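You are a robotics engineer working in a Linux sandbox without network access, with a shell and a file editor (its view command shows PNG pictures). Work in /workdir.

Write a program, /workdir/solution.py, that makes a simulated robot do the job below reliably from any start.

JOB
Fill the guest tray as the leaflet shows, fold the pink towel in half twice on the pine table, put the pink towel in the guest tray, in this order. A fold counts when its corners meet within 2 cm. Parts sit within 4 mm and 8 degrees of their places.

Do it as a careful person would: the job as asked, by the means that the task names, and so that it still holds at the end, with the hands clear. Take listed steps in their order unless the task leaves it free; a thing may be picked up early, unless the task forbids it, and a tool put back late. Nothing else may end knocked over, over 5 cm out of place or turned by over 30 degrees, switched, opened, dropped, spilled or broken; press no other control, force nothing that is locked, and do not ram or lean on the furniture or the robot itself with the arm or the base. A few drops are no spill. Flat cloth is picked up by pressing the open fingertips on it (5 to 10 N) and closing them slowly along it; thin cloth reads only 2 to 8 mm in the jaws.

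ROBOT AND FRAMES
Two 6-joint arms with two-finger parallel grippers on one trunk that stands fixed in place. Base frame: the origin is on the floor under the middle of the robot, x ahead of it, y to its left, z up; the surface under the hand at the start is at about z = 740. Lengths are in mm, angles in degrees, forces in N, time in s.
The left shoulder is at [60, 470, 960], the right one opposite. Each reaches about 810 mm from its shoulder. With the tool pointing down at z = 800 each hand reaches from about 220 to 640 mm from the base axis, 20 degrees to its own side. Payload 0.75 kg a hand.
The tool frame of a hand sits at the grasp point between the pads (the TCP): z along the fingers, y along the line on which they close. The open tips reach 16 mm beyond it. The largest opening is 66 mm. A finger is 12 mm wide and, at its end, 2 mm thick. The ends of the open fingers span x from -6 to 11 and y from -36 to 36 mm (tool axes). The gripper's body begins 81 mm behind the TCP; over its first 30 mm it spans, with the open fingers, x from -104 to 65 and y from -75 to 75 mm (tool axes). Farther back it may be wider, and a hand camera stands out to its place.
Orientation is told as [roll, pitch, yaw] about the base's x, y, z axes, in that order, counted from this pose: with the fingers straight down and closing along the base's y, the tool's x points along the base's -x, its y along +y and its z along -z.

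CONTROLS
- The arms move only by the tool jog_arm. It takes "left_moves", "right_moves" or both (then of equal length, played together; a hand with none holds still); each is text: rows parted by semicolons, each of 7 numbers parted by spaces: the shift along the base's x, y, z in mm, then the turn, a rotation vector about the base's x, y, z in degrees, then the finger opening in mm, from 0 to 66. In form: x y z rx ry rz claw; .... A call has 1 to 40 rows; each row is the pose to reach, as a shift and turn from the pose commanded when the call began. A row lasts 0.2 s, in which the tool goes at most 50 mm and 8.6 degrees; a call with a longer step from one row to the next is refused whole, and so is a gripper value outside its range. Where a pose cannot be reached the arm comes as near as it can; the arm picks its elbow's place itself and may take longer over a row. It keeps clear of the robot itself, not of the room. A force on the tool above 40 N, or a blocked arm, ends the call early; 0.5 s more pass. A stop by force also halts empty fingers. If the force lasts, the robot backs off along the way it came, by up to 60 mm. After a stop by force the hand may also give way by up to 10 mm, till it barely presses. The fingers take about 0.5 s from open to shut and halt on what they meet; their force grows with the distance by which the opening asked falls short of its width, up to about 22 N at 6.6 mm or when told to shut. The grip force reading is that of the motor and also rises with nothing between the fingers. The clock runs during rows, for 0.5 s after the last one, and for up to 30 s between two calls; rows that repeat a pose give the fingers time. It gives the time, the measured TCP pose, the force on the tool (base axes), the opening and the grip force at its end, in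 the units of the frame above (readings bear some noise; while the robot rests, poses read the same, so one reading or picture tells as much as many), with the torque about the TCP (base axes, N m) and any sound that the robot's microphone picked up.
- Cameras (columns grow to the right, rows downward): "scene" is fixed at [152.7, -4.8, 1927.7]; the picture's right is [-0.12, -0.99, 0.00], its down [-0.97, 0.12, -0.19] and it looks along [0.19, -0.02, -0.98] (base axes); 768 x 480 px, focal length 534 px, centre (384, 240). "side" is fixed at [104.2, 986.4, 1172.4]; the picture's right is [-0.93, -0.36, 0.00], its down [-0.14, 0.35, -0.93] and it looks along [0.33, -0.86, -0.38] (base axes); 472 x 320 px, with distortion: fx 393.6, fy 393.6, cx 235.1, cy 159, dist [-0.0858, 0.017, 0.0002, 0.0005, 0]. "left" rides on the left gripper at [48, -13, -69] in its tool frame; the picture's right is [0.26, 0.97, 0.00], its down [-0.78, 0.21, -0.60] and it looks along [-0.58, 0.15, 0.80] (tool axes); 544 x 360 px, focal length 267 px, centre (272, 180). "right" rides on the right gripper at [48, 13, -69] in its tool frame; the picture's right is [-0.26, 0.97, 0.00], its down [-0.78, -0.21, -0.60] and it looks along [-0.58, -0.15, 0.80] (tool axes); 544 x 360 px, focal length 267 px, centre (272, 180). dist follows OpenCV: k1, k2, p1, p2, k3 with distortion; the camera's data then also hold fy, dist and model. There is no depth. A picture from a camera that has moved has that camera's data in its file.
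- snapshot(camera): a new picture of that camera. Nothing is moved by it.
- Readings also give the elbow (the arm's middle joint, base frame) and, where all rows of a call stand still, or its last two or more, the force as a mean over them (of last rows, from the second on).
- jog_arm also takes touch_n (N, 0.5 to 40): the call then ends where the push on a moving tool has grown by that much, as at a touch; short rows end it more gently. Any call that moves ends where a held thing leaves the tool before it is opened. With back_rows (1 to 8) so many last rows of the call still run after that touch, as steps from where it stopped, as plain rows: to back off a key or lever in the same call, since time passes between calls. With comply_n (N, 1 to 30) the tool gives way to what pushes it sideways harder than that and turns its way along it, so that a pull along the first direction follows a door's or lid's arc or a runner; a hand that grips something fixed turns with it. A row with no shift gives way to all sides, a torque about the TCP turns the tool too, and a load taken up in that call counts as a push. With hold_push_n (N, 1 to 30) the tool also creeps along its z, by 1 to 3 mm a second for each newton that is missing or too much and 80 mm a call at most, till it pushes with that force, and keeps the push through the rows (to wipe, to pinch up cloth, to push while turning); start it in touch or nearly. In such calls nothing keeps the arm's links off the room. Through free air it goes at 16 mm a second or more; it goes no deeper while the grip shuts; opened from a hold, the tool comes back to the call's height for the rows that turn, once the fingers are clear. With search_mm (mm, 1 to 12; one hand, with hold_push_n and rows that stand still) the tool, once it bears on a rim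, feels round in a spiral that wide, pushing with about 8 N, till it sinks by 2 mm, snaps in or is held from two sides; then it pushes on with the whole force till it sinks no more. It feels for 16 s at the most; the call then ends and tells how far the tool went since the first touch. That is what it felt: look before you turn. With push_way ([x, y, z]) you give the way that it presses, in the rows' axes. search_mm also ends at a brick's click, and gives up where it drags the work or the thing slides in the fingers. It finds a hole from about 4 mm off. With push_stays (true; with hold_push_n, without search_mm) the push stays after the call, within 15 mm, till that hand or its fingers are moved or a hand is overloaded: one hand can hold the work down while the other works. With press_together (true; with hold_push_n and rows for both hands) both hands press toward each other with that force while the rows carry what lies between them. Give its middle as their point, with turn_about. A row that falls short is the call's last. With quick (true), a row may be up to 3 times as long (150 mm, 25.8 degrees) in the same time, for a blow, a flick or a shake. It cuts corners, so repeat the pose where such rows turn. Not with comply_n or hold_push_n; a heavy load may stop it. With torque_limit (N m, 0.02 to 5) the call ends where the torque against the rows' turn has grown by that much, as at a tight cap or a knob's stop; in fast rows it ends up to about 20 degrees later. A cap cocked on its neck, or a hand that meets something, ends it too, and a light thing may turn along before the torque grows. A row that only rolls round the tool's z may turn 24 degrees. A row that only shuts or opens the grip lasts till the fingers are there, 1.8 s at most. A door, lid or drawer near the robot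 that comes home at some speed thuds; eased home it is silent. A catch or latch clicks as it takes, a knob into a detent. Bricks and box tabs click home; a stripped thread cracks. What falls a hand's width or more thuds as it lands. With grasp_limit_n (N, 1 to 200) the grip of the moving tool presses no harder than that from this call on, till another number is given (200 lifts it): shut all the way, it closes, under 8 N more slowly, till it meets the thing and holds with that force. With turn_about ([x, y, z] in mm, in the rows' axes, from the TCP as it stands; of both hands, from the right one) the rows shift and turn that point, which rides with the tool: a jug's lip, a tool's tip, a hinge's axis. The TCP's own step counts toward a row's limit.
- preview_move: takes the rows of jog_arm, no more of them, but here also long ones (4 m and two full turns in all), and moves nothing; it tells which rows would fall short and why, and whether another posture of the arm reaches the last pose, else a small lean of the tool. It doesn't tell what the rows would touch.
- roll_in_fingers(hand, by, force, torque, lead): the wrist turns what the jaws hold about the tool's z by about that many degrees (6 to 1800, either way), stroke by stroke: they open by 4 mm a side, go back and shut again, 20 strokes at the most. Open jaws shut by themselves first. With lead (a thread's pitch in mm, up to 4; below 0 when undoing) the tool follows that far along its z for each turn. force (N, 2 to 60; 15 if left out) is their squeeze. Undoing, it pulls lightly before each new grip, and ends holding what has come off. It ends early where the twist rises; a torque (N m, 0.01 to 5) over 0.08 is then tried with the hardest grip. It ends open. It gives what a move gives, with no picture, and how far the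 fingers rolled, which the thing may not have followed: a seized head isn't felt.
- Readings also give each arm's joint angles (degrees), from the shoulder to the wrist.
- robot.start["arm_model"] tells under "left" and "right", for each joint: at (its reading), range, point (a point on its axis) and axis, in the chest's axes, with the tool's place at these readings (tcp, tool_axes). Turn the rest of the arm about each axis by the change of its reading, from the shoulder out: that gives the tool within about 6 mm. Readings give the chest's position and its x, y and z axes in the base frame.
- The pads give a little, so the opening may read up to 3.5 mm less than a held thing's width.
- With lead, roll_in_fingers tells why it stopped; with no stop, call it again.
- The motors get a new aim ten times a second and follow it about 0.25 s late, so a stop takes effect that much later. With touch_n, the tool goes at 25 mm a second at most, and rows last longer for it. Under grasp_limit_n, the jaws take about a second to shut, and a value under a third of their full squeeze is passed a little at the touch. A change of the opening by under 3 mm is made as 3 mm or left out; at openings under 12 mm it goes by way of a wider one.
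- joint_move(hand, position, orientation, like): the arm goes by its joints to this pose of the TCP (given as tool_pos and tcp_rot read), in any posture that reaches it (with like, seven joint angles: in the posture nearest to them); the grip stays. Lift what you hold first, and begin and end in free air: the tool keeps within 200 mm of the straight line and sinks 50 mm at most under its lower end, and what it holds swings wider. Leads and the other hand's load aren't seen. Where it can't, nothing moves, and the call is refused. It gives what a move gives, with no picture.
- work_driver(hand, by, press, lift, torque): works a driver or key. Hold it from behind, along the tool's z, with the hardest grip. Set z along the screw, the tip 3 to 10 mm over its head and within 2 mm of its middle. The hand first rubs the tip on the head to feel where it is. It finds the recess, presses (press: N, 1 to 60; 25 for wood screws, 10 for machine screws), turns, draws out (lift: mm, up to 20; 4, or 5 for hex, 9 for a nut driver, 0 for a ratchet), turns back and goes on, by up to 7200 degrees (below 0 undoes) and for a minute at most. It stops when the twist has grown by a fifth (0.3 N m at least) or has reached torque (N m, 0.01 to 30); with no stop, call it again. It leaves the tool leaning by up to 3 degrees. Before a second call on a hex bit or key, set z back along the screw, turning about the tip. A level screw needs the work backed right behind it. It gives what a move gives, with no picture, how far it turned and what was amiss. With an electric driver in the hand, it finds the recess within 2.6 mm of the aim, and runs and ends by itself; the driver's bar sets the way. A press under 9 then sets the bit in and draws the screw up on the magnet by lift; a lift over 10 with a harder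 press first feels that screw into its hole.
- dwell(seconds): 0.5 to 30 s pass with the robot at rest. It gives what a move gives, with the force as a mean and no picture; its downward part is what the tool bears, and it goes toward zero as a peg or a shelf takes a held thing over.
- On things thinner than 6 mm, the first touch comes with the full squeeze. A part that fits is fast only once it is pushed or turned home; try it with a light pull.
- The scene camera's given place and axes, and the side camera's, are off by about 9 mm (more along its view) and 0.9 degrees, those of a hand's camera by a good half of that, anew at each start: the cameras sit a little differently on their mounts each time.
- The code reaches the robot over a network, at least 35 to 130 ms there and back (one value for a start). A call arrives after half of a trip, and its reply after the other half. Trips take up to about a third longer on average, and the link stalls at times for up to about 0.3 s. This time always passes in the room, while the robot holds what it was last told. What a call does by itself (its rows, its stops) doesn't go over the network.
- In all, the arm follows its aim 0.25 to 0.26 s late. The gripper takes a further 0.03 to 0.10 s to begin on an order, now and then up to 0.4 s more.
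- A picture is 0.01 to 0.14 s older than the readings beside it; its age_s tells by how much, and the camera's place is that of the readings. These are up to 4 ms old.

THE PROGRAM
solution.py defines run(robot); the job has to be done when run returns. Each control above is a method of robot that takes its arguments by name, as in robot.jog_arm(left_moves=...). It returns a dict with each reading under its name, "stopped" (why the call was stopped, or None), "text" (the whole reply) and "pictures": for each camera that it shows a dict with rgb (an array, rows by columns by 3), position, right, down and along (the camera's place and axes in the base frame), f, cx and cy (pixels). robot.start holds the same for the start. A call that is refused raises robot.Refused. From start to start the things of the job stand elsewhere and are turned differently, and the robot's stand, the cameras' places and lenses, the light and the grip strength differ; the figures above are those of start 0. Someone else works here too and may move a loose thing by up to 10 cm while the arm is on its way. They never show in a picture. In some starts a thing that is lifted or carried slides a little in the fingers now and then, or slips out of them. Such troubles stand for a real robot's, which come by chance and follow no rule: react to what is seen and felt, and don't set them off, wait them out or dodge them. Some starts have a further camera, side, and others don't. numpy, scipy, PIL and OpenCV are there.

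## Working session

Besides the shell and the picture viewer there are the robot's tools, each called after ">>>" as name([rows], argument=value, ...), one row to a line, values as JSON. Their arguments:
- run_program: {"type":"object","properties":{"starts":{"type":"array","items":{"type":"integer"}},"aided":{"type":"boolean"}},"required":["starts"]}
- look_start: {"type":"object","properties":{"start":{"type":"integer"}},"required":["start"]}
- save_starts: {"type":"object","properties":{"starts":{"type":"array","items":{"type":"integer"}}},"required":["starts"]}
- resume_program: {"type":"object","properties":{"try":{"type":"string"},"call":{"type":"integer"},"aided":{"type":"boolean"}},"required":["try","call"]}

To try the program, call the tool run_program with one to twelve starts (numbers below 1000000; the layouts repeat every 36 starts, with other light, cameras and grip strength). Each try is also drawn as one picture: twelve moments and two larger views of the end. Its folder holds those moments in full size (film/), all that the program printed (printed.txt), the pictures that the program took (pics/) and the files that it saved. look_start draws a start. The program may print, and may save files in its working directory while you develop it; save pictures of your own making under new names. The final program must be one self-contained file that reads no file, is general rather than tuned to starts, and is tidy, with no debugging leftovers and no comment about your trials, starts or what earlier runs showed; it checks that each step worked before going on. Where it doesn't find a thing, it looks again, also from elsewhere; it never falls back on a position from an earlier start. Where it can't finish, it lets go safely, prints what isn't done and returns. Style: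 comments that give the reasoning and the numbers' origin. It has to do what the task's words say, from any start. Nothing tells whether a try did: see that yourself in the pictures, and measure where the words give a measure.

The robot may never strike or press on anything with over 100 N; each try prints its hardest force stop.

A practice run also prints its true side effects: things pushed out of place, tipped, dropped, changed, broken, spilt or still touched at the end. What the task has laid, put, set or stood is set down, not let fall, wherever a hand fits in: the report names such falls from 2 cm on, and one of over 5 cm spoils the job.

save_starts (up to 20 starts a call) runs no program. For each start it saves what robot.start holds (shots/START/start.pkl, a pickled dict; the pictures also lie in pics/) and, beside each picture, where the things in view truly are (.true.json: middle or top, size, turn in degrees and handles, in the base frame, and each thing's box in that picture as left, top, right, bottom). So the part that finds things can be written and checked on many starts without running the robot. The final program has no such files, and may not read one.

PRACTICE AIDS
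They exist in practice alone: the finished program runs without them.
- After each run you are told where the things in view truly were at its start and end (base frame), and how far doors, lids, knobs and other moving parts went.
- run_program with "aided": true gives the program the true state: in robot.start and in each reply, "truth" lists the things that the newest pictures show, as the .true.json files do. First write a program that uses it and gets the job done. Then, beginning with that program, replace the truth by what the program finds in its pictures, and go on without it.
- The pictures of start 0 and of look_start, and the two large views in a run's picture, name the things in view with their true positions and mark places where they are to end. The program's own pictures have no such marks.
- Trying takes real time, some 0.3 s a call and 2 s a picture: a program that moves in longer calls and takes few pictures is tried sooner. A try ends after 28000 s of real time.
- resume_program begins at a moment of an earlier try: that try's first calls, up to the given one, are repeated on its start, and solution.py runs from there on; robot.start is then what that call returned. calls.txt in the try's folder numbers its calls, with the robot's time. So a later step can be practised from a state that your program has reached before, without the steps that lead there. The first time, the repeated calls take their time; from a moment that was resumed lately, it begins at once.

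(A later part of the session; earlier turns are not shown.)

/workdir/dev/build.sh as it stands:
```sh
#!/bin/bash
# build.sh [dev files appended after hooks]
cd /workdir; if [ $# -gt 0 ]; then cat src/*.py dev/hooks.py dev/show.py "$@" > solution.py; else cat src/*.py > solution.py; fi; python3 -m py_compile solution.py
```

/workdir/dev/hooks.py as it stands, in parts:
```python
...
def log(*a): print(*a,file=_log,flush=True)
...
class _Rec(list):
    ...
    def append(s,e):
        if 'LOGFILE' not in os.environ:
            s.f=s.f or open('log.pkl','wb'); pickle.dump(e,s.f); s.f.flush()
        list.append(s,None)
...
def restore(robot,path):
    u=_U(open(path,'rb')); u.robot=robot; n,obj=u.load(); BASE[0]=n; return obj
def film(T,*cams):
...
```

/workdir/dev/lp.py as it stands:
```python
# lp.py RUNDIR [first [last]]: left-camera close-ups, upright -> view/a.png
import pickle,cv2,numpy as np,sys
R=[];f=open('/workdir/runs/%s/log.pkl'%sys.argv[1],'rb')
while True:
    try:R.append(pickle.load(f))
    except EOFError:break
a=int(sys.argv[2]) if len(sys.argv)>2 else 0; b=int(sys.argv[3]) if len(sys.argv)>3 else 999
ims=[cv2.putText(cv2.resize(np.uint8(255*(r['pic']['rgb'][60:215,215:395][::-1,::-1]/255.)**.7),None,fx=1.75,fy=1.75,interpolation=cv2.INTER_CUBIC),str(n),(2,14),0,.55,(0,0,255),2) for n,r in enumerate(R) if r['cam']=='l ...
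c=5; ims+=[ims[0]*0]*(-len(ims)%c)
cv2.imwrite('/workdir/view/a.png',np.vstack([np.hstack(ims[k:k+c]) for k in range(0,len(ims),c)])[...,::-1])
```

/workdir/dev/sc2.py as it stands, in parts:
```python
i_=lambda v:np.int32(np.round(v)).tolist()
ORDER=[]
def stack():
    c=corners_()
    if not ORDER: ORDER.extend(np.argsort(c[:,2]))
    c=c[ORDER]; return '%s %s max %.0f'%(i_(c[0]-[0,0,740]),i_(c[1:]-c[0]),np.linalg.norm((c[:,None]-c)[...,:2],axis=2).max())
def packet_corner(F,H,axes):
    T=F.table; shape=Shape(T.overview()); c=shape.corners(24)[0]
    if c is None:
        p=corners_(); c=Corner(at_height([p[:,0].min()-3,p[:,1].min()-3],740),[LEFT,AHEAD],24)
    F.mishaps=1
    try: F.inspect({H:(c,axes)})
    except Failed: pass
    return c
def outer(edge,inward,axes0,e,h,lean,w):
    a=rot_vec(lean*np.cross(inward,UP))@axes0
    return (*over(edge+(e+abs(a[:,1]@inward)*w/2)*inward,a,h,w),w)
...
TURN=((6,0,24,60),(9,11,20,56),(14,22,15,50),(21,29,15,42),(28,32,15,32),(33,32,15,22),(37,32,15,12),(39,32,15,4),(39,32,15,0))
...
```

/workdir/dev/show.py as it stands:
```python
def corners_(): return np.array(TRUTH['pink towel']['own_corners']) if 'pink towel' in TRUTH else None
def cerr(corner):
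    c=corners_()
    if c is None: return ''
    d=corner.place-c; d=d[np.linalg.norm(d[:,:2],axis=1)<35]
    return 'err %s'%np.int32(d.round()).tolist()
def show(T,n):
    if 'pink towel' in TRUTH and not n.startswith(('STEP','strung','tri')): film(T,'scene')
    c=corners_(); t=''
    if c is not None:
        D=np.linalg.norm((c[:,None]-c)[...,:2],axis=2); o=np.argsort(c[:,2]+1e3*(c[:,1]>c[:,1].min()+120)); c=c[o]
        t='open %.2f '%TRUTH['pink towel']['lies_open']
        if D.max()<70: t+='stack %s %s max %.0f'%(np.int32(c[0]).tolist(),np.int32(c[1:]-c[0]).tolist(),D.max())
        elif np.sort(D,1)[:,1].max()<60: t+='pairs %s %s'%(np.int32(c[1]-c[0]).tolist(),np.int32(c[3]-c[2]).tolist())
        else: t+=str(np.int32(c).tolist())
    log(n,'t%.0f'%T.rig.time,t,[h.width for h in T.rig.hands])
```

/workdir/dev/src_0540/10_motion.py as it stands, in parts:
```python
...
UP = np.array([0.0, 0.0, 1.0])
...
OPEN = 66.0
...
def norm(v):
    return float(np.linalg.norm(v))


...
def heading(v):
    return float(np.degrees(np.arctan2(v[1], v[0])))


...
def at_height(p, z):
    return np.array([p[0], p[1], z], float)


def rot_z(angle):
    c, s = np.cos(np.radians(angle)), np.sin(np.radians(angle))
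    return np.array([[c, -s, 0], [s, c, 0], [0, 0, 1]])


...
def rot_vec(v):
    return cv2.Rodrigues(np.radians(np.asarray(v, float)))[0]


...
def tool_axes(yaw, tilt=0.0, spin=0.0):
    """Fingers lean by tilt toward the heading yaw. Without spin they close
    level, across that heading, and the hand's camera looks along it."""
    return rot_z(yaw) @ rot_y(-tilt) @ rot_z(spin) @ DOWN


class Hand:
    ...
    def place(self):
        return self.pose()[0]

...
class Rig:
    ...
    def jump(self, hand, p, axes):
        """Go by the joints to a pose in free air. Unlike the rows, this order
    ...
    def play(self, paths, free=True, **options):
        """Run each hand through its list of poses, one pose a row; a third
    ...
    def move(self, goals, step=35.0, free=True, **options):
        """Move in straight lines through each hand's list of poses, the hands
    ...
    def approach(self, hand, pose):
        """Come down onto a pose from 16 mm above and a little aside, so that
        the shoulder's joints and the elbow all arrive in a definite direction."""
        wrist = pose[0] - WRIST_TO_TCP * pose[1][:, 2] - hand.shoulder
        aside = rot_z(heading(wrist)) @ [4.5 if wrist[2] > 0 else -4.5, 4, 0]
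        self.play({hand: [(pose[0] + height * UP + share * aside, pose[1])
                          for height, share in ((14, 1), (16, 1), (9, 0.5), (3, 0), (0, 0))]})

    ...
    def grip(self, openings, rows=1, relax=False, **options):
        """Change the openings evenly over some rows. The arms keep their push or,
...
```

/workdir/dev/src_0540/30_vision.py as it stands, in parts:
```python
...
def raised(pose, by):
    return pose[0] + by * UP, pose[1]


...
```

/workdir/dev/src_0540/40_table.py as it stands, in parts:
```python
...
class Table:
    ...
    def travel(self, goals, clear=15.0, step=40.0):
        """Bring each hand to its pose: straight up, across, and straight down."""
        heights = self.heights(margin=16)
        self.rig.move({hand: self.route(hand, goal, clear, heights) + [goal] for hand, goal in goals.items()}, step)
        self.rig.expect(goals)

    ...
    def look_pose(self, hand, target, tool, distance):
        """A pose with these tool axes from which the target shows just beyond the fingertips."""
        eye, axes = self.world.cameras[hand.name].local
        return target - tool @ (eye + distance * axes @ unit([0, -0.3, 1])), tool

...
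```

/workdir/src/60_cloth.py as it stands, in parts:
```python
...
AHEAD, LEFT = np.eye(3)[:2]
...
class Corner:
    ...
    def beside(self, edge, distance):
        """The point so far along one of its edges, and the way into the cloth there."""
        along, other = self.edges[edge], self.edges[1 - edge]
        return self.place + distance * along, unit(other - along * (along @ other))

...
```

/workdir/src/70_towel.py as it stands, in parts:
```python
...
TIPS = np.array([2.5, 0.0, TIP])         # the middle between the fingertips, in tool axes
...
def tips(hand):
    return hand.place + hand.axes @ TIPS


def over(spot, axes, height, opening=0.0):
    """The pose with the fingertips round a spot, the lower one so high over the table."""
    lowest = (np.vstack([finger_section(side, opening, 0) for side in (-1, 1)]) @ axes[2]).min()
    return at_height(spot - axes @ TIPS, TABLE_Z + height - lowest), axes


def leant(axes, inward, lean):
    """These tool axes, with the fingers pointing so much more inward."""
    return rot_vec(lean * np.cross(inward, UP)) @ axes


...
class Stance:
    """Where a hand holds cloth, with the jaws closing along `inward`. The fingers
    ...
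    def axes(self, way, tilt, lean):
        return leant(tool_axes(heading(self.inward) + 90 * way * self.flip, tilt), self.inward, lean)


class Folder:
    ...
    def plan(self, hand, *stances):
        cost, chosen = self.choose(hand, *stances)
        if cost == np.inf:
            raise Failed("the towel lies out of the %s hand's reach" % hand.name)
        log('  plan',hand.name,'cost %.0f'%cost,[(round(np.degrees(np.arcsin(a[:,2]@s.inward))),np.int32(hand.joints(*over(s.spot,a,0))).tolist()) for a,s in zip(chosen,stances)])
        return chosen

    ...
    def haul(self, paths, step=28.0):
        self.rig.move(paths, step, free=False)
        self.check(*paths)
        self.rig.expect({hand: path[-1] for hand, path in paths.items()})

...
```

View /workdir/view/a.png

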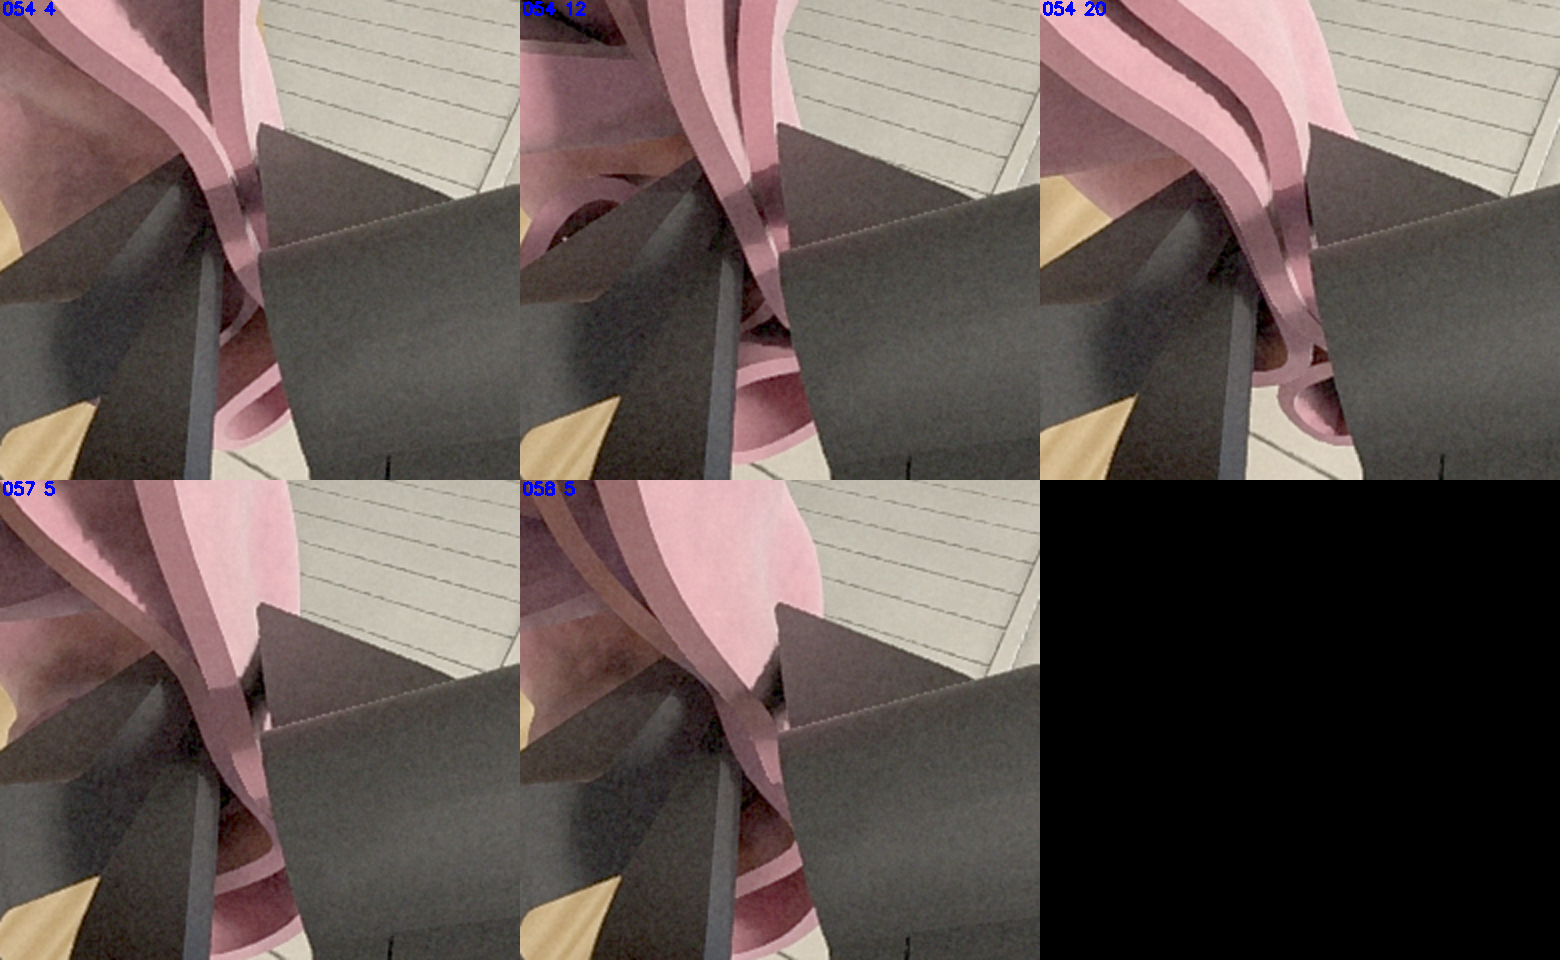

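```bash
cd /workdir; cat > dev/sc3.py <<'E'
def variant(): return int(os.getcwd().split('/')[-1].split('_')[0]) if 'runs' in os.getcwd() else 0
def turn5(F,name,aside=55,off=0,dzoff=0,watch=False,stress=True):
    stages,back=VAR[name]
    T,rig=F.table,F.rig; H,L=rig.right,rig.left
    c=packet_corner(F,H,tool_axes(0,20)); edge,inward=c.beside(1,aside); stack()
    d=(corners_()[ORDER[0]]-edge)@inward; edge=edge+(d-3+off)*inward
    log('TRIAL',name,'aside',aside,'off',off,'dzoff',dzoff,stack(),'L1 at %.0f'%d)
    l0=stages[0][0][2]
    a=F.plan(H,Stance(edge+40*inward,inward,(15,),height=30),Stance(edge+25*inward,inward,(l0,),opening=OPEN))[0]
    a0=rot_vec(-15*np.cross(inward,UP))@a
    first=outer(edge,inward,a0,-14,0,l0,66)
    T.travel({H:(*raised(first,45),first[2]),**({L:(*T.look_pose(L,c.place+25*inward+15*UP,tool_axes(-42,27),210),OPEN)} if watch else {})},20); rig.approach(H,raised(first,3))
    rig.play({H:[first]*5},False,hold_push_n=3,push_way=[0,0,-1]); dz=H.place[2]-first[0][2]+dzoff
    rig.jump(H,*raised(first,20)); rig.approach(H,raised(first,dz+1))
    P=lambda edge,rows:[outer(edge,inward,a0,e,h+dz,l,w) for e,h,l,w in rows]
    cam=('left',) if watch else ('scene',)
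    def where():
        s=np.sign(H.axes[:,1]@inward); p=tips(H)-s*H.axes[:,1]*H.width/2-edge
        return 'outer e %.0f h %.1f w %.1f'%(p@inward,p[2]-dz,H.width)
    for st in stages:
        rig.play({H:P(edge,st)},False)
        if watch or st is stages[-1]: film(T,*cam)
        log('  ',st[-1],where(),stack())
    e,h,l=stages[-1][-1][:3]; al=leant(a0,inward,l)
    start=tips(H); spot=at_height(edge+e*inward,740); spot[1]=6+e; spot[0]=320+aside
    F.haul({H:[over(start+30*inward,a,120),over(start+100*inward,a,235),over(spot+165*inward,a,245)]},20); W=[H.width]
    if stress:
        p=spot+100*inward; b=rot_z(-70)@a
        F.haul({H:[over(p,b,260)]},22); W.append(H.width)
        rig.play({H:[over(p+x*AHEAD,b,260+z) for x,z in ([(0,30)]*2+[(0,-15)]*2)*2+([(30,0)]*2+[(-30,0)]*2)+[(0,0)]]},False,quick=True); W.append(H.width)
        F.haul({H:[over(spot+165*inward,a,245)]},22); W.append(H.width)
    rig.robot.dwell(seconds=1); film(T,'scene'); log('  hang',W,stack())
    rig.play({H:[over(spot+x*inward,a,z+15) for x,z in ((120,180),(75,135),(45,100),(25,75))]},False,quick=True)
    F.haul({H:[over(spot+x*inward,b,z) for x,z,b in ((5,h+20,leant(a0,inward,(l+15)/2)),(0,h+dz,al))]},20)
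    if watch: film(T,*cam)
    log('  laid',H.width)
    edge=spot-e*inward
    for st in back:
        rig.play({H:P(edge,st)},False)
        if watch: film(T,*cam); log('  back',st[-1],stack())
    rig.move({H:[(H.place-18*inward+6*UP,H.axes),(H.place-30*inward+60*UP,H.axes)]},12,free=False); film(T,*cam); log('  end',stack())
    c=corners_(); return np.linalg.norm((c[:,None]-c)[...,:2],axis=2).max()<45
UPRIGHT=((9,11,20,56),(14,22,15,50),(21,28,15,44),(26,29,15,38))
VAR=dict(
 page=([((-4,-1,23,63),(6,0,24,60)),TURN[1:]+TURN[-1:]],[TURN[-3:1:-1]]),
 press=([((-10,-3,28,66),(-4,-4,28,66),(6,-4,28,63)),TURN[1:]+TURN[-1:]],[TURN[-3:1:-1]]),
 slide=([((-4,-1,23,63),(6,0,24,60)),UPRIGHT+((26,22,15,38),(26,13,15,38),(28,13,15,28),(31,15,15,18),(33,17,15,9),(34,18,15,0),(34,18,15,0))],[((33,20,15,10),(30,22,15,22),(25,22,15,36),(16,20,17,48),(8,12,20,56))]),
 ramp=([((-10,-3,48,66),(-4,-4,48,66),(7,-4,48,60)),((9,8,48,52),(13,16,48,42),(17,20,48,32),(20,22,48,22),(22,23,48,12),(23,24,48,4),(23,24,48,0),(23,24,48,0))],[((22,23,48,10),(20,22,48,22),(16,19,48,34),(10,13,48,46))]),
)
E
cat > dev/exp27.py <<'E'
@guarded
def run(robot):
    F=restore(robot,'/workdir/runs/047_start29/ck_packet.pkl'); T=F.table; T.side=False; log('RESUMED 0')
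    name=['page','press','slide','ramp'][(variant()-59)%4]
    for k in (dict(),dict(off=-4),dict(dzoff=2)):
        if not turn5(F,name,**k): break
E
cat > dev/tl5.sh <<'E'
for r in "$@"; do echo "== $r"; grep -v "^LOOK\|^FILM\|fit \|plan\|inspect\|RESUMED" /workdir/runs/${r}_start*/log.txt | cut -c1-200; done
E
chmod +x dev/tl5.sh; dev/build.sh dev/sc2.py dev/sc3.py dev/exp27.py
```

```text
(no output)
```

>>> resume_program(try="047_start29", call=475, aided=true)

```text
start 29: the program ran to its end; ended at 879 s after 68 calls; force stops 0; side effects: none; picture: runs/059_start29/film.png
truly, at the start (base frame, mm): soap dish middle [442.0, 399.0, 750.0], turned -50.0 degrees; guest soap middle [653.0, 260.0, 752.0], turned 67.0 degrees; tumbler middle [552.0, 171.0, 784.0], turned 143.0 degrees; guest lotion middle [301.0, 148.0, 780.0], turned 109.0 degrees; guest shampoo middle [532.0, 280.0, 780.0], turned 28.0 degrees; pink towel middle [470.0, 4.0, 760.0], its own corners [[352.0, 36.0, 743.0], [432.0, -59.0, 743.0], [567.0, -128.0, 744.0], [370.0, 14.0, 764.0]], 28% lying open; pine table top [615.0, -100.0, 740.0], turned -90.0 degrees; guest tray top [445.0, -338.0, 745.0], turned -90.0 degrees
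truly, at the end (base frame, mm): soap dish middle [367.0, -481.0, 755.0], turned 90.0 degrees; guest soap middle [365.0, -483.0, 761.0], turned 90.0 degrees; tumbler middle [536.0, -481.0, 789.0], turned 16.0 degrees; guest lotion middle [459.0, -460.0, 784.0], turned -36.0 degrees; guest shampoo middle [458.0, -503.0, 784.0], turned -71.0 degrees; pink towel middle [409.0, 124.0, 755.0], its own corners [[319.0, 180.0, 743.0], [313.0, 38.0, 743.0], [319.0, 30.0, 748.0], [310.0, 45.0, 755.0]], 28% lying open; pine table top [615.0, -100.0, 740.0], turned -90.0 degrees; guest tray top [445.0, -338.0, 745.0], turned -90.0 degrees; guest tray middle [445.0, -385.0, 752.0], turned -90.0 degrees
```

>>> resume_program(try="047_start29", call=475, aided=true)

```text
start 29: the program ran to its end; ended at 837 s after 45 calls; force stops 0; side effects: none; picture: runs/060_start29/film.png
truly, at the start (base frame, mm): soap dish middle [442.0, 399.0, 750.0], turned -50.0 degrees; guest soap middle [653.0, 260.0, 752.0], turned 67.0 degrees; tumbler middle [552.0, 171.0, 784.0], turned 143.0 degrees; guest lotion middle [301.0, 148.0, 780.0], turned 109.0 degrees; guest shampoo middle [532.0, 280.0, 780.0], turned 28.0 degrees; pink towel middle [470.0, 4.0, 760.0], its own corners [[352.0, 36.0, 743.0], [432.0, -59.0, 743.0], [567.0, -128.0, 744.0], [370.0, 14.0, 764.0]], 28% lying open; pine table top [615.0, -100.0, 740.0], turned -90.0 degrees; guest tray top [445.0, -338.0, 745.0], turned -90.0 degrees
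truly, at the end (base frame, mm): soap dish middle [367.0, -481.0, 755.0], turned 90.0 degrees; guest soap middle [365.0, -483.0, 761.0], turned 90.0 degrees; tumbler middle [536.0, -481.0, 789.0], turned 16.0 degrees; guest lotion middle [459.0, -460.0, 784.0], turned -36.0 degrees; guest shampoo middle [458.0, -503.0, 784.0], turned -71.0 degrees; pink towel middle [422.0, 146.0, 760.0], its own corners [[505.0, 102.0, 743.0], [314.0, 61.0, 743.0], [330.0, 56.0, 749.0], [359.0, 232.0, 743.0]], 26% lying open; pine table top [615.0, -100.0, 740.0], turned -90.0 degrees; guest tray top [445.0, -338.0, 745.0], turned -90.0 degrees; guest tray middle [445.0, -385.0, 752.0], turned -90.0 degrees
```

>>> resume_program(try="047_start29", call=475, aided=true)

```text
start 29: the program ran to its end; ended at 880 s after 68 calls; force stops 0; side effects: none; picture: runs/061_start29/film.png
truly, at the start (base frame, mm): soap dish middle [442.0, 399.0, 750.0], turned -50.0 degrees; guest soap middle [653.0, 260.0, 752.0], turned 67.0 degrees; tumbler middle [552.0, 171.0, 784.0], turned 143.0 degrees; guest lotion middle [301.0, 148.0, 780.0], turned 109.0 degrees; guest shampoo middle [532.0, 280.0, 780.0], turned 28.0 degrees; pink towel middle [470.0, 4.0, 760.0], its own corners [[352.0, 36.0, 743.0], [432.0, -59.0, 743.0], [567.0, -128.0, 744.0], [370.0, 14.0, 764.0]], 28% lying open; pine table top [615.0, -100.0, 740.0], turned -90.0 degrees; guest tray top [445.0, -338.0, 745.0], turned -90.0 degrees
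truly, at the end (base frame, mm): soap dish middle [367.0, -481.0, 755.0], turned 90.0 degrees; guest soap middle [365.0, -483.0, 761.0], turned 90.0 degrees; tumbler middle [536.0, -481.0, 789.0], turned 16.0 degrees; guest lotion middle [459.0, -460.0, 784.0], turned -36.0 degrees; guest shampoo middle [458.0, -503.0, 784.0], turned -71.0 degrees; pink towel middle [384.0, 101.0, 751.0], its own corners [[312.0, -4.0, 743.0], [311.0, -25.0, 743.0], [322.0, 13.0, 756.0], [307.0, 34.0, 763.0]], 30% lying open; pine table top [615.0, -100.0, 740.0], turned -90.0 degrees; guest tray top [445.0, -338.0, 745.0], turned -90.0 degrees; guest tray middle [445.0, -385.0, 752.0], turned -90.0 degrees
```

>>> resume_program(try="047_start29", call=475, aided=true)

```text
start 29: the program ran to its end; ended at 820 s after 35 calls; force stops 0; side effects: none; picture: runs/062_start29/film.png
truly, at the start (base frame, mm): soap dish middle [442.0, 399.0, 750.0], turned -50.0 degrees; guest soap middle [653.0, 260.0, 752.0], turned 67.0 degrees; tumbler middle [552.0, 171.0, 784.0], turned 143.0 degrees; guest lotion middle [301.0, 148.0, 780.0], turned 109.0 degrees; guest shampoo middle [532.0, 280.0, 780.0], turned 28.0 degrees; pink towel middle [470.0, 4.0, 760.0], its own corners [[352.0, 36.0, 743.0], [432.0, -59.0, 743.0], [567.0, -128.0, 744.0], [370.0, 14.0, 764.0]], 28% lying open; pine table top [615.0, -100.0, 740.0], turned -90.0 degrees; guest tray top [445.0, -338.0, 745.0], turned -90.0 degrees
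truly, at the end (base frame, mm): soap dish middle [367.0, -481.0, 755.0], turned 90.0 degrees; guest soap middle [365.0, -483.0, 761.0], turned 90.0 degrees; tumbler middle [536.0, -481.0, 789.0], turned 16.0 degrees; guest lotion middle [459.0, -460.0, 784.0], turned -36.0 degrees; guest shampoo middle [458.0, -503.0, 784.0], turned -71.0 degrees; pink towel middle [389.0, 134.0, 755.0], its own corners [[330.0, 68.0, 743.0], [321.0, 31.0, 743.0], [326.0, 22.0, 749.0], [324.0, 38.0, 760.0]], 26% lying open; pine table top [615.0, -100.0, 740.0], turned -90.0 degrees; guest tray top [445.0, -338.0, 745.0], turned -90.0 degrees
FAILED the right hand has lost the towel
```

```bash
cd /workdir; dev/tl5.sh 059 060 061 062
```

```text
== 059
TRIAL page aside 55 off 0 dzoff 0 [323, 0, 3] [[-7, -2, 5], [1, -8, 13], [8, 2, 21]] max 16 L1 at 12
   (6, 0, 24, 60) outer e 4 h 1.1 w 59.8 [324, 1, 3] [[-7, -3, 5], [2, -8, 13], [7, 2, 20]] max 15
   (39, 32, 15, 0) outer e 38 h 33.6 w 8.4 [329, 14, 30] [[-8, 0, 7], [-1, 8, 29], [2, 40, 37]] max 41
  hang [8.2, 7.9, 7.9, 8.1] [330, 199, 212] [[-10, 18, -7], [-12, 3, 14], [-14, 22, 39]] max 26
  laid 7.9
  end [306, 14, 3] [[-9, 9, 5], [-1, -9, 12], [-3, 10, 19]] max 20
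TRIAL page aside 55 off -4 dzoff 0 [306, 14, 3] [[-9, 9, 5], [-1, -9, 12], [-3, 10, 19]] max 20 L1 at 8
   (6, 0, 24, 60) outer e 7 h 0.7 w 59.7 [302, 15, 3] [[-8, 9, 5], [0, -9, 12], [1, 10, 20]] max 20
   (39, 32, 15, 0) outer e 37 h 35.1 w 8.5 [303, 25, 32] [[-7, 5, 0], [5, 4, 27], [1, 17, 18]] max 17
  hang [8.4, 8.2, 8.2, 8.2] [366, 207, 210] [[-7, 20, -2], [-11, 7, 25], [-14, 26, 31]] max 30
  laid 8.4
  end [307, 44, 3] [[-6, 2, 6], [1, -11, 12], [-2, 5, 20]] max 16
TRIAL page aside 55 off 0 dzoff 2 [307, 44, 3] [[-6, 2, 6], [1, -11, 12], [-2, 5, 20]] max 16 L1 at 14
   (6, 0, 24, 60) outer e 5 h 0.9 w 59.8 [307, 47, 3] [[-5, 2, 6], [3, -12, 10], [-1, 5, 21]] max 17
   (39, 32, 15, 0) outer e 37 h 33.4 w 8.4 [301, 50, 4] [[13, 10, 39], [18, 15, 62], [12, 24, 58]] max 27
  hang [8.2, 8.1, 8.1, 7.9] [359, 235, 89] [[11, -21, 136], [6, -29, 156], [0, -13, 159]] max 30
  laid 7.8
  end [319, 180, 3] [[-6, -142, 0], [0, -150, 5], [-9, -135, 12]] max 150
== 060
TRIAL press aside 55 off 0 dzoff 0 [323, 0, 3] [[-7, -2, 5], [1, -8, 13], [8, 2, 21]] max 16 L1 at 12
   (6, -4, 28, 63) outer e 3 h 1.0 w 63.0 [324, 0, 3] [[-6, -2, 5], [2, -8, 13], [8, 3, 20]] max 15
   (39, 32, 15, 0) outer e 38 h 33.7 w 10.2 [338, 6, 33] [[-19, 10, 25], [-15, 34, 47], [-7, 53, 46]] max 53
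  hang [9.9, 9.8, 9.8, 9.8] [332, 205, 210] [[-20, -9, 16], [-26, -4, 48], [-20, 5, 58]] max 26
  laid 9.8
  end [311, -16, 3] [[-11, 19, 3], [1, 10, 17], [0, 29, 32]] max 29
TRIAL press aside 55 off -4 dzoff 0 [311, -16, 3] [[-11, 19, 3], [1, 10, 17], [0, 29, 32]] max 29 L1 at -10
   (6, -4, 28, 63) outer e 6 h 0.7 w 63.6 [310, -15, 3] [[-10, 18, 3], [3, 10, 14], [10, 28, 30]] max 30
   (39, 32, 15, 0) outer e 38 h 35.4 w 5.5 [305, -13, 3] [[-7, 14, 22], [9, 15, 41], [10, 31, 41]] max 33
  hang [5.4, 5.4, 5.4, 5.4] [509, 172, 78] [[-109, 26, 123], [-123, 67, 178], [-132, 129, 12]] max 185
  laid 5.5
  end [505, 102, 3] [[-191, -41, 0], [-175, -46, 6], [-146, 130, 0]] max 195
== 061
TRIAL slide aside 55 off 0 dzoff 0 [323, 0, 3] [[-7, -2, 5], [1, -8, 13], [8, 2, 21]] max 16 L1 at 12
   (6, 0, 24, 60) outer e 4 h 0.8 w 59.8 [324, 1, 3] [[-7, -3, 5], [1, -8, 13], [7, 2, 21]] max 15
   (34, 18, 15, 0) outer e 35 h 20.2 w 8.2 [332, 8, 17] [[-8, -3, 10], [-2, 5, 37], [-4, 26, 40]] max 29
  hang [7.9, 8.1, 7.9, 7.9] [337, 183, 217] [[-9, 10, -13], [-14, -6, 17], [-24, 18, 38]] max 30
  laid 7.8
  end [322, -2, 3] [[-9, -13, 2], [-1, -12, 11], [-9, 6, 18]] max 20
TRIAL slide aside 55 off -4 dzoff 0 [322, -2, 3] [[-9, -13, 2], [-1, -12, 11], [-9, 6, 18]] max 20 L1 at 13
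   (6, 0, 24, 60) outer e 4 h 0.8 w 60.3 [319, -2, 3] [[-8, -12, 3], [-1, -12, 13], [-7, 6, 21]] max 19
   (34, 18, 15, 0) outer e 31 h 22.1 w 13.0 [316, 1, 18] [[7, -12, 8], [3, 12, 42], [-1, 35, 40]] max 48
  hang [9.2, 9.2, 9.2, 8.8] [350, 210, 204] [[10, -12, -3], [-15, -20, 31], [-23, 3, 44]] max 36
  laid 8.8
  end [311, -4, 3] [[-2, -22, 0], [4, -1, 13], [-4, 20, 20]] max 42
TRIAL slide aside 55 off 0 dzoff 2 [311, -4, 3] [[-2, -22, 0], [4, -1, 13], [-4, 20, 20]] max 42 L1 at 23
   (6, 0, 24, 60) outer e 5 h 0.9 w 59.5 [316, -3, 3] [[5, -21, 1], [-1, 2, 13], [-9, 22, 19]] max 45
   (34, 18, 15, 0) outer e 33 h 21.2 w 4.6 [312, -4, 3] [[-2, -21, 0], [10, 6, 27], [-3, 23, 26]] max 44
  hang [4.5, 4.5, 4.5, 4.3] [312, -4, 3] [[-2, -21, 0], [12, 210, 215], [1, 226, 221]] max 247
  laid 4.3
  end [312, -4, 3] [[-1, -21, 0], [10, 17, 13], [-5, 38, 20]] max 59
== 062
TRIAL ramp aside 55 off 0 dzoff 0 [323, 0, 3] [[-7, -2, 5], [1, -8, 13], [8, 2, 21]] max 16 L1 at 12
   (7, -4, 48, 60) outer e 3 h 1.5 w 59.5 [326, -1, 3] [[-8, -2, 5], [0, -7, 14], [6, 3, 20]] max 15
   (23, 24, 48, 0) outer e 22 h 20.7 w 7.6 [328, 2, 9] [[-7, -3, 5], [0, -4, 21], [3, 12, 31]] max 18
  hang [7.3, 7.6, 7.6, 7.5] [411, 104, 87] [[-68, 70, 110], [-98, 90, 151], [-92, 109, 163]] max 143
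  laid 7.5
  end [329, 48, 3] [[-17, -26, 0], [-12, -38, 10], [-12, -25, 33]] max 40
TRIAL ramp aside 55 off -4 dzoff 0 [329, 48, 3] [[-17, -26, 0], [-12, -38, 10], [-12, -25, 33]] max 40 L1 at 40
   (7, -4, 48, 60) outer e 6 h 3.1 w 59.4 [333, 68, 3] [[-9, -41, 0], [-3, -50, 6], [-1, -36, 16]] max 50
   (23, 24, 48, 0) outer e 23 h 21.1 w 0.0 [331, 68, 3] [[-9, -37, 0], [-4, -47, 6], [-6, -30, 17]] max 47
FAILED the right hand has lost the towel
```

```bash
cd /workdir
cat dev/fs.py; python3 dev/fs.py 055; python3 dev/fs.py 052
```

```text
# fs.py RUN: fold statistics per start
import sys,re,glob
for d in sorted(glob.glob('/workdir/runs/%s_start*'%sys.argv[1]),key=lambda d:int(d.split('start')[1])):
    out=''
    for l in open(d+'/log.txt'):
        if l.startswith('STEP folds 1'): m=re.search(r'pairs (.*?\]) (.*?\])',l); out+=' |1 '+((m[1]+m[2]).replace(' ','') if m else '?')
        if l.startswith(('STEP folds 2','DONE','STEP folds 3')): m=re.search(r'stack .*?\] (.*\]\]) max (\d+)',l); out+=' |%s '%(l[11] if l[0]=='S' else 'E')+(m[1].replace(' ','')[1:-1].replace('],[','][')+' '+m[2] if m else '?')
    print(d.split('start')[1],out)
36  |1 [-3,1,10][2,-16,19] |2 [-4,0,6][-1,-8,10][4,4,23] 13 |2 [-4,0,6][-1,-8,10][4,4,23] 13 |2 [-4,0,6][-1,-8,10][4,4,23] 13 |2 [-4,0,6][-1,-8,10][4,4,23] 13 |1 [8,0,5][0,-14,6] |2 [-1,1,6][3,-4,15][4,9,19] 13 |E ?
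38  |1 [4,9,6][-1,-6,5] |2 [3,8,5][1,-11,29][2,1,35] 19 |E ?
39  |1 [1,2,5][11,14,0] |2 [-2,2,6][3,-9,16][13,1,17] 15 |E ?
41  |1 [3,-3,5][-4,-12,7] |2 [2,-4,5][-2,-7,11][6,1,16] 11 |E ?
42  |1 [-3,-1,14][-5,-12,10] |2 [-4,-2,6][-2,-11,15][4,-2,21] 11 |E [-3,2,8][-6,-4,13][13,0,20] 19
43  |1 [0,-1,7][0,-9,6] |2 [-4,-1,5][2,-12,18][9,8,40] 21 |E ?
45  |1 [-6,5,6][1,-4,4] |2 [-6,5,4][-2,-4,11][-10,11,17] 17 |E [-1,4,6][4,1,12][19,18,17] 26
48  |1 [-3,5,4][7,-5,8] |2 [-5,4,4][9,-8,12][0,7,17] 18 |2 [-2,4,6][12,-8,12][-1,8,18] 21 |E [8,1,4][-15,-22,9][6,-3,15] 33
49  |1 [1,4,5][0,-18,9] |2 [-2,5,6][-4,-1,11][-2,8,21] 9 |E ?
50  |1 [0,3,6][-2,-12,8] |2 [-2,2,6][0,-5,16][7,6,20] 13 |2 [-2,2,6][0,-5,16][7,6,20] 13 |2 [-2,2,6][0,-5,16][7,6,20] 13 |2 [-2,2,6][0,-5,16][7,6,20] 13 |1 [-9,7,6][-2,-6,13] |2 [-10,6,2][-9,-6,4][-4,9,16] 16 |2 [-10,6,2][-9,-6,4][-4,9,16] 16 |2 [-10,6,2][-9,-6,4][-4,9,16] 16 |2 [-10,6,2][-9,-6,4][-4,9,16] 16 |1 [0,4,6][-5,-16,10] |2 [-5,3,5][-3,0,10][5,11,21] 14 |2 [-5,3,5][-3,0,10][5,11,21] 14 |2 [-5,3,5][-3,0,10][5,11,21] 14 |2 [-5,3,5][-3,0,10][5,11,21] 14
52  |1 [-4,5,3][4,-1,6] |2 [-6,5,4][8,-14,12][11,12,21] 26 |E ?
67  |1 [14,1,8][3,-9,11] |2 [4,-1,6][5,-8,12][16,10,30] 21 |E [-1,-1,6][-15,-16,9][6,-11,26] 22
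1  |1 [0,3,6][-3,-25,6] |2 [-3,2,5][0,12,16][6,18,24] 19 |E [1,7,17][20,13,30][29,8,39] 30
4  |1 [-5,3,3][-4,-7,4] |2 [-10,3,5][-5,-2,17][5,15,26] 20 |E [-1,13,8][-6,6,19][14,3,36] 20
8  |1 [5,6,5][-8,-4,4] |2 [3,6,6][12,14,33][5,1,34] 18 |E [-3,-12,0][-9,-12,20][8,-19,38] 21
10  |1 [-9,10,5][-6,-8,12] |2 [-11,9,4][-11,1,11][-8,14,19] 16 |E [4,29,3][4,30,9][15,33,14] 36
11  |1 [-6,4,6][3,-2,5] |2 [-8,4,4][-1,-6,14][-12,14,15] 23 |E [-3,8,5][-11,7,12][8,19,16] 22
15  |1 [-9,4,2][-6,-8,5] |2 [-11,4,4][-10,-1,17][-7,11,22] 13 |E [21,12,4][3,4,8][18,4,26] 24
19  |1 [-6,6,3][-1,-2,6] |2 [-9,7,2][-8,5,16][-3,20,18] 20 |E [-11,18,3][-9,22,11][8,15,24] 24
22  |1 [-10,2,2][-8,-8,2] |2 [-13,3,4][-8,-4,12][-7,11,21] 15 |E [-2,14,5][-6,11,16][13,17,21] 21
28  |1 [-1,2,6][2,-6,6] |2 [-6,1,5][-1,-5,16][2,8,21] 13 |E [13,21,4][0,14,9][16,17,26] 25
31 
33  |1 [-5,7,2][-5,-9,11] |2 [-6,7,2][-7,-3,8][-7,12,20] 15 |E [0,10,9][2,15,17][21,25,27] 33
34  |1 [-10,7,7][-3,-3,4] |2 [-11,5,5][-10,-5,11][-9,11,17] 16 |E [-18,2,15][-21,-1,22][3,5,35] 25
```

```bash
cd /workdir; cat >> dev/sc3.py <<'E'
def tamp(F,u,side,depth,at=12,w=14,watch=True):
    """push along u (inward), at `at` from the outermost corner along `side`, to `depth` beyond the outermost layer"""
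    T,rig=F.table,F.rig; H,L=rig.right,rig.left; c=corners_()
    p=at_height(u*((c@u).min()-3)+side*((c@side).min()+at),740); a=tool_axes(heading(u),20)
    front=lambda e,h:(*over(p+(e-5)*u,a,h,w),w)
    T.travel({H:(*raised(front(-10,0),50),w),**({L:(*T.look_pose(L,p+25*LEFT+15*UP,tool_axes(-42,27),230),OPEN)} if watch else {})},20); rig.approach(H,front(-10,3))
    rig.play({H:[front(-10,3)]*5},False,hold_push_n=2,push_way=[0,0,-1])
    h=tips(H)[2]-(front(0,0)[0]+a@TIPS)[2]
    rig.play({H:[front(e,h) for e in (-4,depth/2,depth,depth)]},False); film(T,'left'); log('  pushed',i_(u),depth,'got %.0f'%((tips(H)-p)@u+5),'h %.1f'%h,stack())
    rig.play({H:[front(e,z) for e,z in ((depth-6,h+1),(-6,h+3),(-12,25),(-12,50))]},False); film(T,'left'); log('  left  ',stack())
E
cat > dev/exp28.py <<'E'
@guarded
def run(robot):
    F=restore(robot,'/workdir/runs/047_start29/ck_packet.pkl'); T=F.table; T.side=False; film(T,'scene'); log('START',stack())
    tamp(F,LEFT,AHEAD,12,16); tamp(F,AHEAD,LEFT,14,12); tamp(F,LEFT,AHEAD,14,12); tamp(F,AHEAD,LEFT,14,12)
E
dev/build.sh dev/sc2.py dev/sc3.py dev/exp28.py
```

```text
(no output)
```

>>> resume_program(try="047_start29", call=475, aided=true)

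```text
start 29: the program ran to its end; ended at 792 s after 29 calls; force stops 0; side effects: none; picture: runs/063_start29/film.png
truly, at the start (base frame, mm): soap dish middle [442.0, 399.0, 750.0], turned -50.0 degrees; guest soap middle [653.0, 260.0, 752.0], turned 67.0 degrees; tumbler middle [552.0, 171.0, 784.0], turned 143.0 degrees; guest lotion middle [301.0, 148.0, 780.0], turned 109.0 degrees; guest shampoo middle [532.0, 280.0, 780.0], turned 28.0 degrees; pink towel middle [470.0, 4.0, 760.0], its own corners [[352.0, 36.0, 743.0], [432.0, -59.0, 743.0], [567.0, -128.0, 744.0], [370.0, 14.0, 764.0]], 28% lying open; pine table top [615.0, -100.0, 740.0], turned -90.0 degrees; guest tray top [445.0, -338.0, 745.0], turned -90.0 degrees
truly, at the end (base frame, mm): soap dish middle [367.0, -481.0, 755.0], turned 90.0 degrees; guest soap middle [365.0, -483.0, 761.0], turned 90.0 degrees; tumbler middle [536.0, -481.0, 789.0], turned 16.0 degrees; guest lotion middle [459.0, -460.0, 784.0], turned -36.0 degrees; guest shampoo middle [458.0, -503.0, 784.0], turned -71.0 degrees; pink towel middle [387.0, 100.0, 752.0], its own corners [[319.0, 2.0, 743.0], [314.0, 1.0, 749.0], [324.0, -5.0, 755.0], [327.0, 3.0, 765.0]], 26% lying open; pine table top [615.0, -100.0, 740.0], turned -90.0 degrees; guest tray top [445.0, -338.0, 745.0], turned -90.0 degrees; guest tray middle [445.0, -385.0, 752.0], turned -90.0 degrees
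```

```bash
cd /workdir; dev/tl5.sh 063; python3 dev/lp.py 063_start29
```

```text
== 063
START [323, 0, 3] [[-7, -2, 5], [1, -8, 13], [8, 2, 21]] max 16
  pushed [0, 1, 0] 12 got 7 h 2.2 [323, 2, 3] [[-6, 0, 6], [2, -1, 14], [8, 2, 25]] max 14
  left   [321, 0, 3] [[-7, 0, 5], [1, -3, 14], [8, 3, 22]] max 15
  pushed [1, 0, 0] 14 got 10 h 26.0 [321, 0, 3] [[-7, 0, 5], [1, -3, 14], [8, 3, 22]] max 15
  left   [321, 0, 3] [[-7, 0, 5], [1, -3, 14], [8, 3, 22]] max 15
  pushed [0, 1, 0] 14 got 19 h 2.3 [320, 13, 3] [[-5, 6, 11], [5, 6, 18], [15, 4, 45]] max 20
  left   [319, 2, 3] [[-5, -1, 6], [5, -7, 12], [8, 1, 22]] max 13
  pushed [1, 0, 0] 14 got 9 h 38.0 [319, 2, 3] [[-5, -1, 6], [5, -7, 12], [8, 1, 22]] max 13
  left   [319, 2, 3] [[-5, -1, 6], [5, -7, 12], [8, 1, 22]] max 13
```

View /workdir/view/a.png

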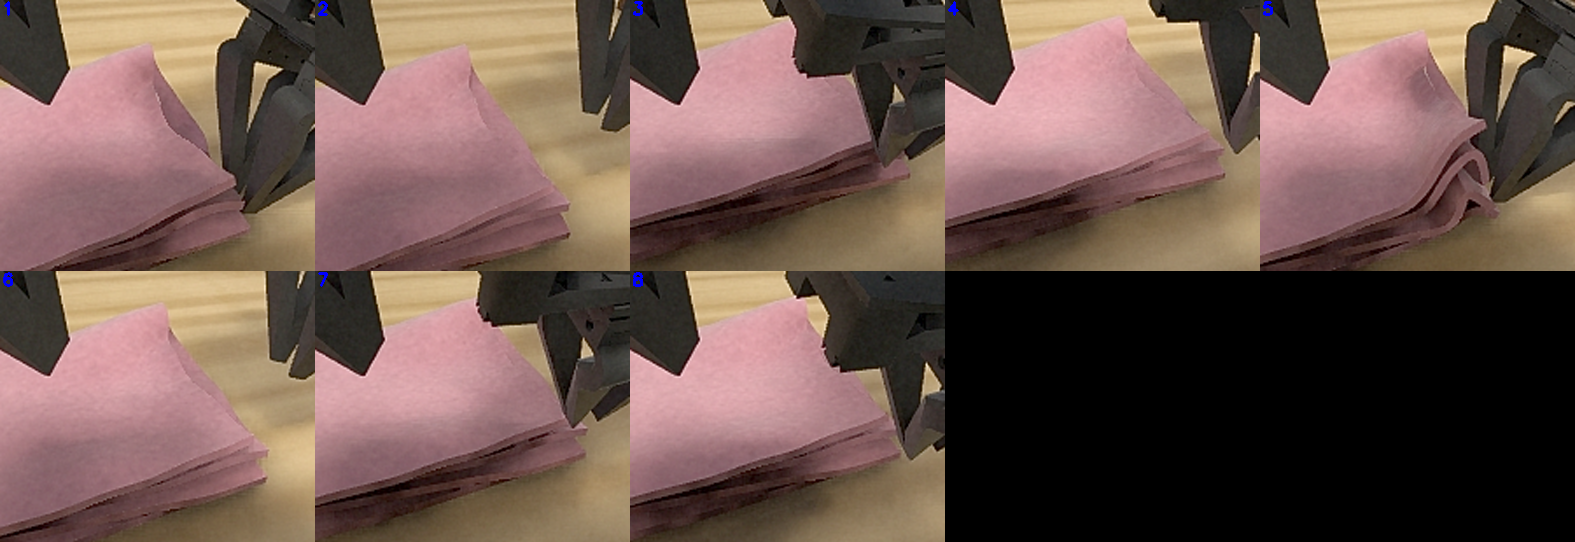

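```bash
cd /workdir
cat >> dev/sc3.py <<'E'
def ridge(F,inset=14,aside=55,force=8,w=66,across=False):
    T,rig=F.table,F.rig; H,L=rig.right,rig.left; c=corners_()
    u,side=(AHEAD,LEFT) if across else (LEFT,AHEAD)
    p=at_height(u*((c@u).min()-3+inset+w/2)+side*((c@side).min()+aside),740)
    a=F.plan(H,Stance(p,u,(0,),opening=w,height=18))[0]; pose=over(p,a,28,w)
    T.travel({H:(*raised(pose,30),w),L:(*T.look_pose(L,at_height(c.mean(0),755)+25*LEFT,tool_axes(-42,27),230),OPEN)},20); rig.approach(H,pose)
    rig.play({H:[(*pose,o) for o in [w]*8+[*np.linspace(w,36,6)]]},False,hold_push_n=force,push_way=[0,0,-1]); film(T,'left'); log('  half',H.width,i_(tips(H)),stack())
    pose=H.pose(); rig.play({H:[(*pose,o) for o in [*np.linspace(36,0,7),0]]},False,hold_push_n=force,push_way=[0,0,-1]); film(T,'left'); log('  shut',H.width,i_(tips(H)),stack())
    rig.jump(H,*raised(H.pose(),45)); film(T,'left'); log('  lifted',H.width,stack())
    rig.move({H:[over(tips(H),a,20)]},10,free=False); rig.grip({H:w},6); rig.move({H:[raised(H.pose(),50)]},15); film(T,'left'); log('  end',stack())
E
cat > dev/exp28.py <<'E'
@guarded
def run(robot):
    F=restore(robot,'/workdir/runs/047_start29/ck_packet.pkl'); T=F.table; T.side=False; film(T,'scene'); log('START',stack())
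    ridge(F,inset=18,aside=40); ridge(F,inset=22,aside=22,across=True,force=10)
E
dev/build.sh dev/sc2.py dev/sc3.py dev/exp28.py
```

```text
(no output)
```

>>> resume_program(try="047_start29", call=475, aided=true)

```text
start 29: the program ran to its end; ended at 770 s after 8 calls; force stops 0; side effects: guest towel is still touched; picture: runs/064_start29/film.png
truly, at the start (base frame, mm): soap dish middle [442.0, 399.0, 750.0], turned -50.0 degrees; guest soap middle [653.0, 260.0, 752.0], turned 67.0 degrees; tumbler middle [552.0, 171.0, 784.0], turned 143.0 degrees; guest lotion middle [301.0, 148.0, 780.0], turned 109.0 degrees; guest shampoo middle [532.0, 280.0, 780.0], turned 28.0 degrees; pink towel middle [470.0, 4.0, 760.0], its own corners [[352.0, 36.0, 743.0], [432.0, -59.0, 743.0], [567.0, -128.0, 744.0], [370.0, 14.0, 764.0]], 28% lying open; pine table top [615.0, -100.0, 740.0], turned -90.0 degrees; guest tray top [445.0, -338.0, 745.0], turned -90.0 degrees
truly, at the end (base frame, mm): soap dish middle [367.0, -481.0, 755.0], turned 90.0 degrees; guest soap middle [365.0, -483.0, 761.0], turned 90.0 degrees; tumbler middle [536.0, -481.0, 789.0], turned 16.0 degrees; guest lotion middle [459.0, -460.0, 784.0], turned -36.0 degrees; guest shampoo middle [458.0, -503.0, 784.0], turned -71.0 degrees; pink towel middle [387.0, 96.0, 753.0], its own corners [[325.0, 6.0, 743.0], [319.0, 3.0, 748.0], [331.0, 12.0, 762.0], [342.0, 24.0, 760.0]], 24% lying open; pine table top [615.0, -100.0, 740.0], turned -90.0 degrees; guest tray top [445.0, -338.0, 745.0], turned -90.0 degrees
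FAILED it found no way there; nothing moved
```

```bash
cd /workdir; dev/tl5.sh 064; python3 dev/lp.py 064_start29
```

```text
== 064
START [323, 0, 3] [[-7, -2, 5], [1, -8, 13], [8, 2, 21]] max 16
STOP stopped in row 12 (right hand): the held thing left the tool; the commanded pose is now the measured one
  half 48.8 [357, 41, 755] [324, 5, 3] [[-6, -2, 6], [5, -9, 15], [14, 2, 16]] max 20
  shut 9.6 [360, 47, 754] [325, 6, 3] [[-6, -3, 5], [6, 6, 19], [17, 18, 17]] max 31
FAILED it found no way there; nothing moved
```

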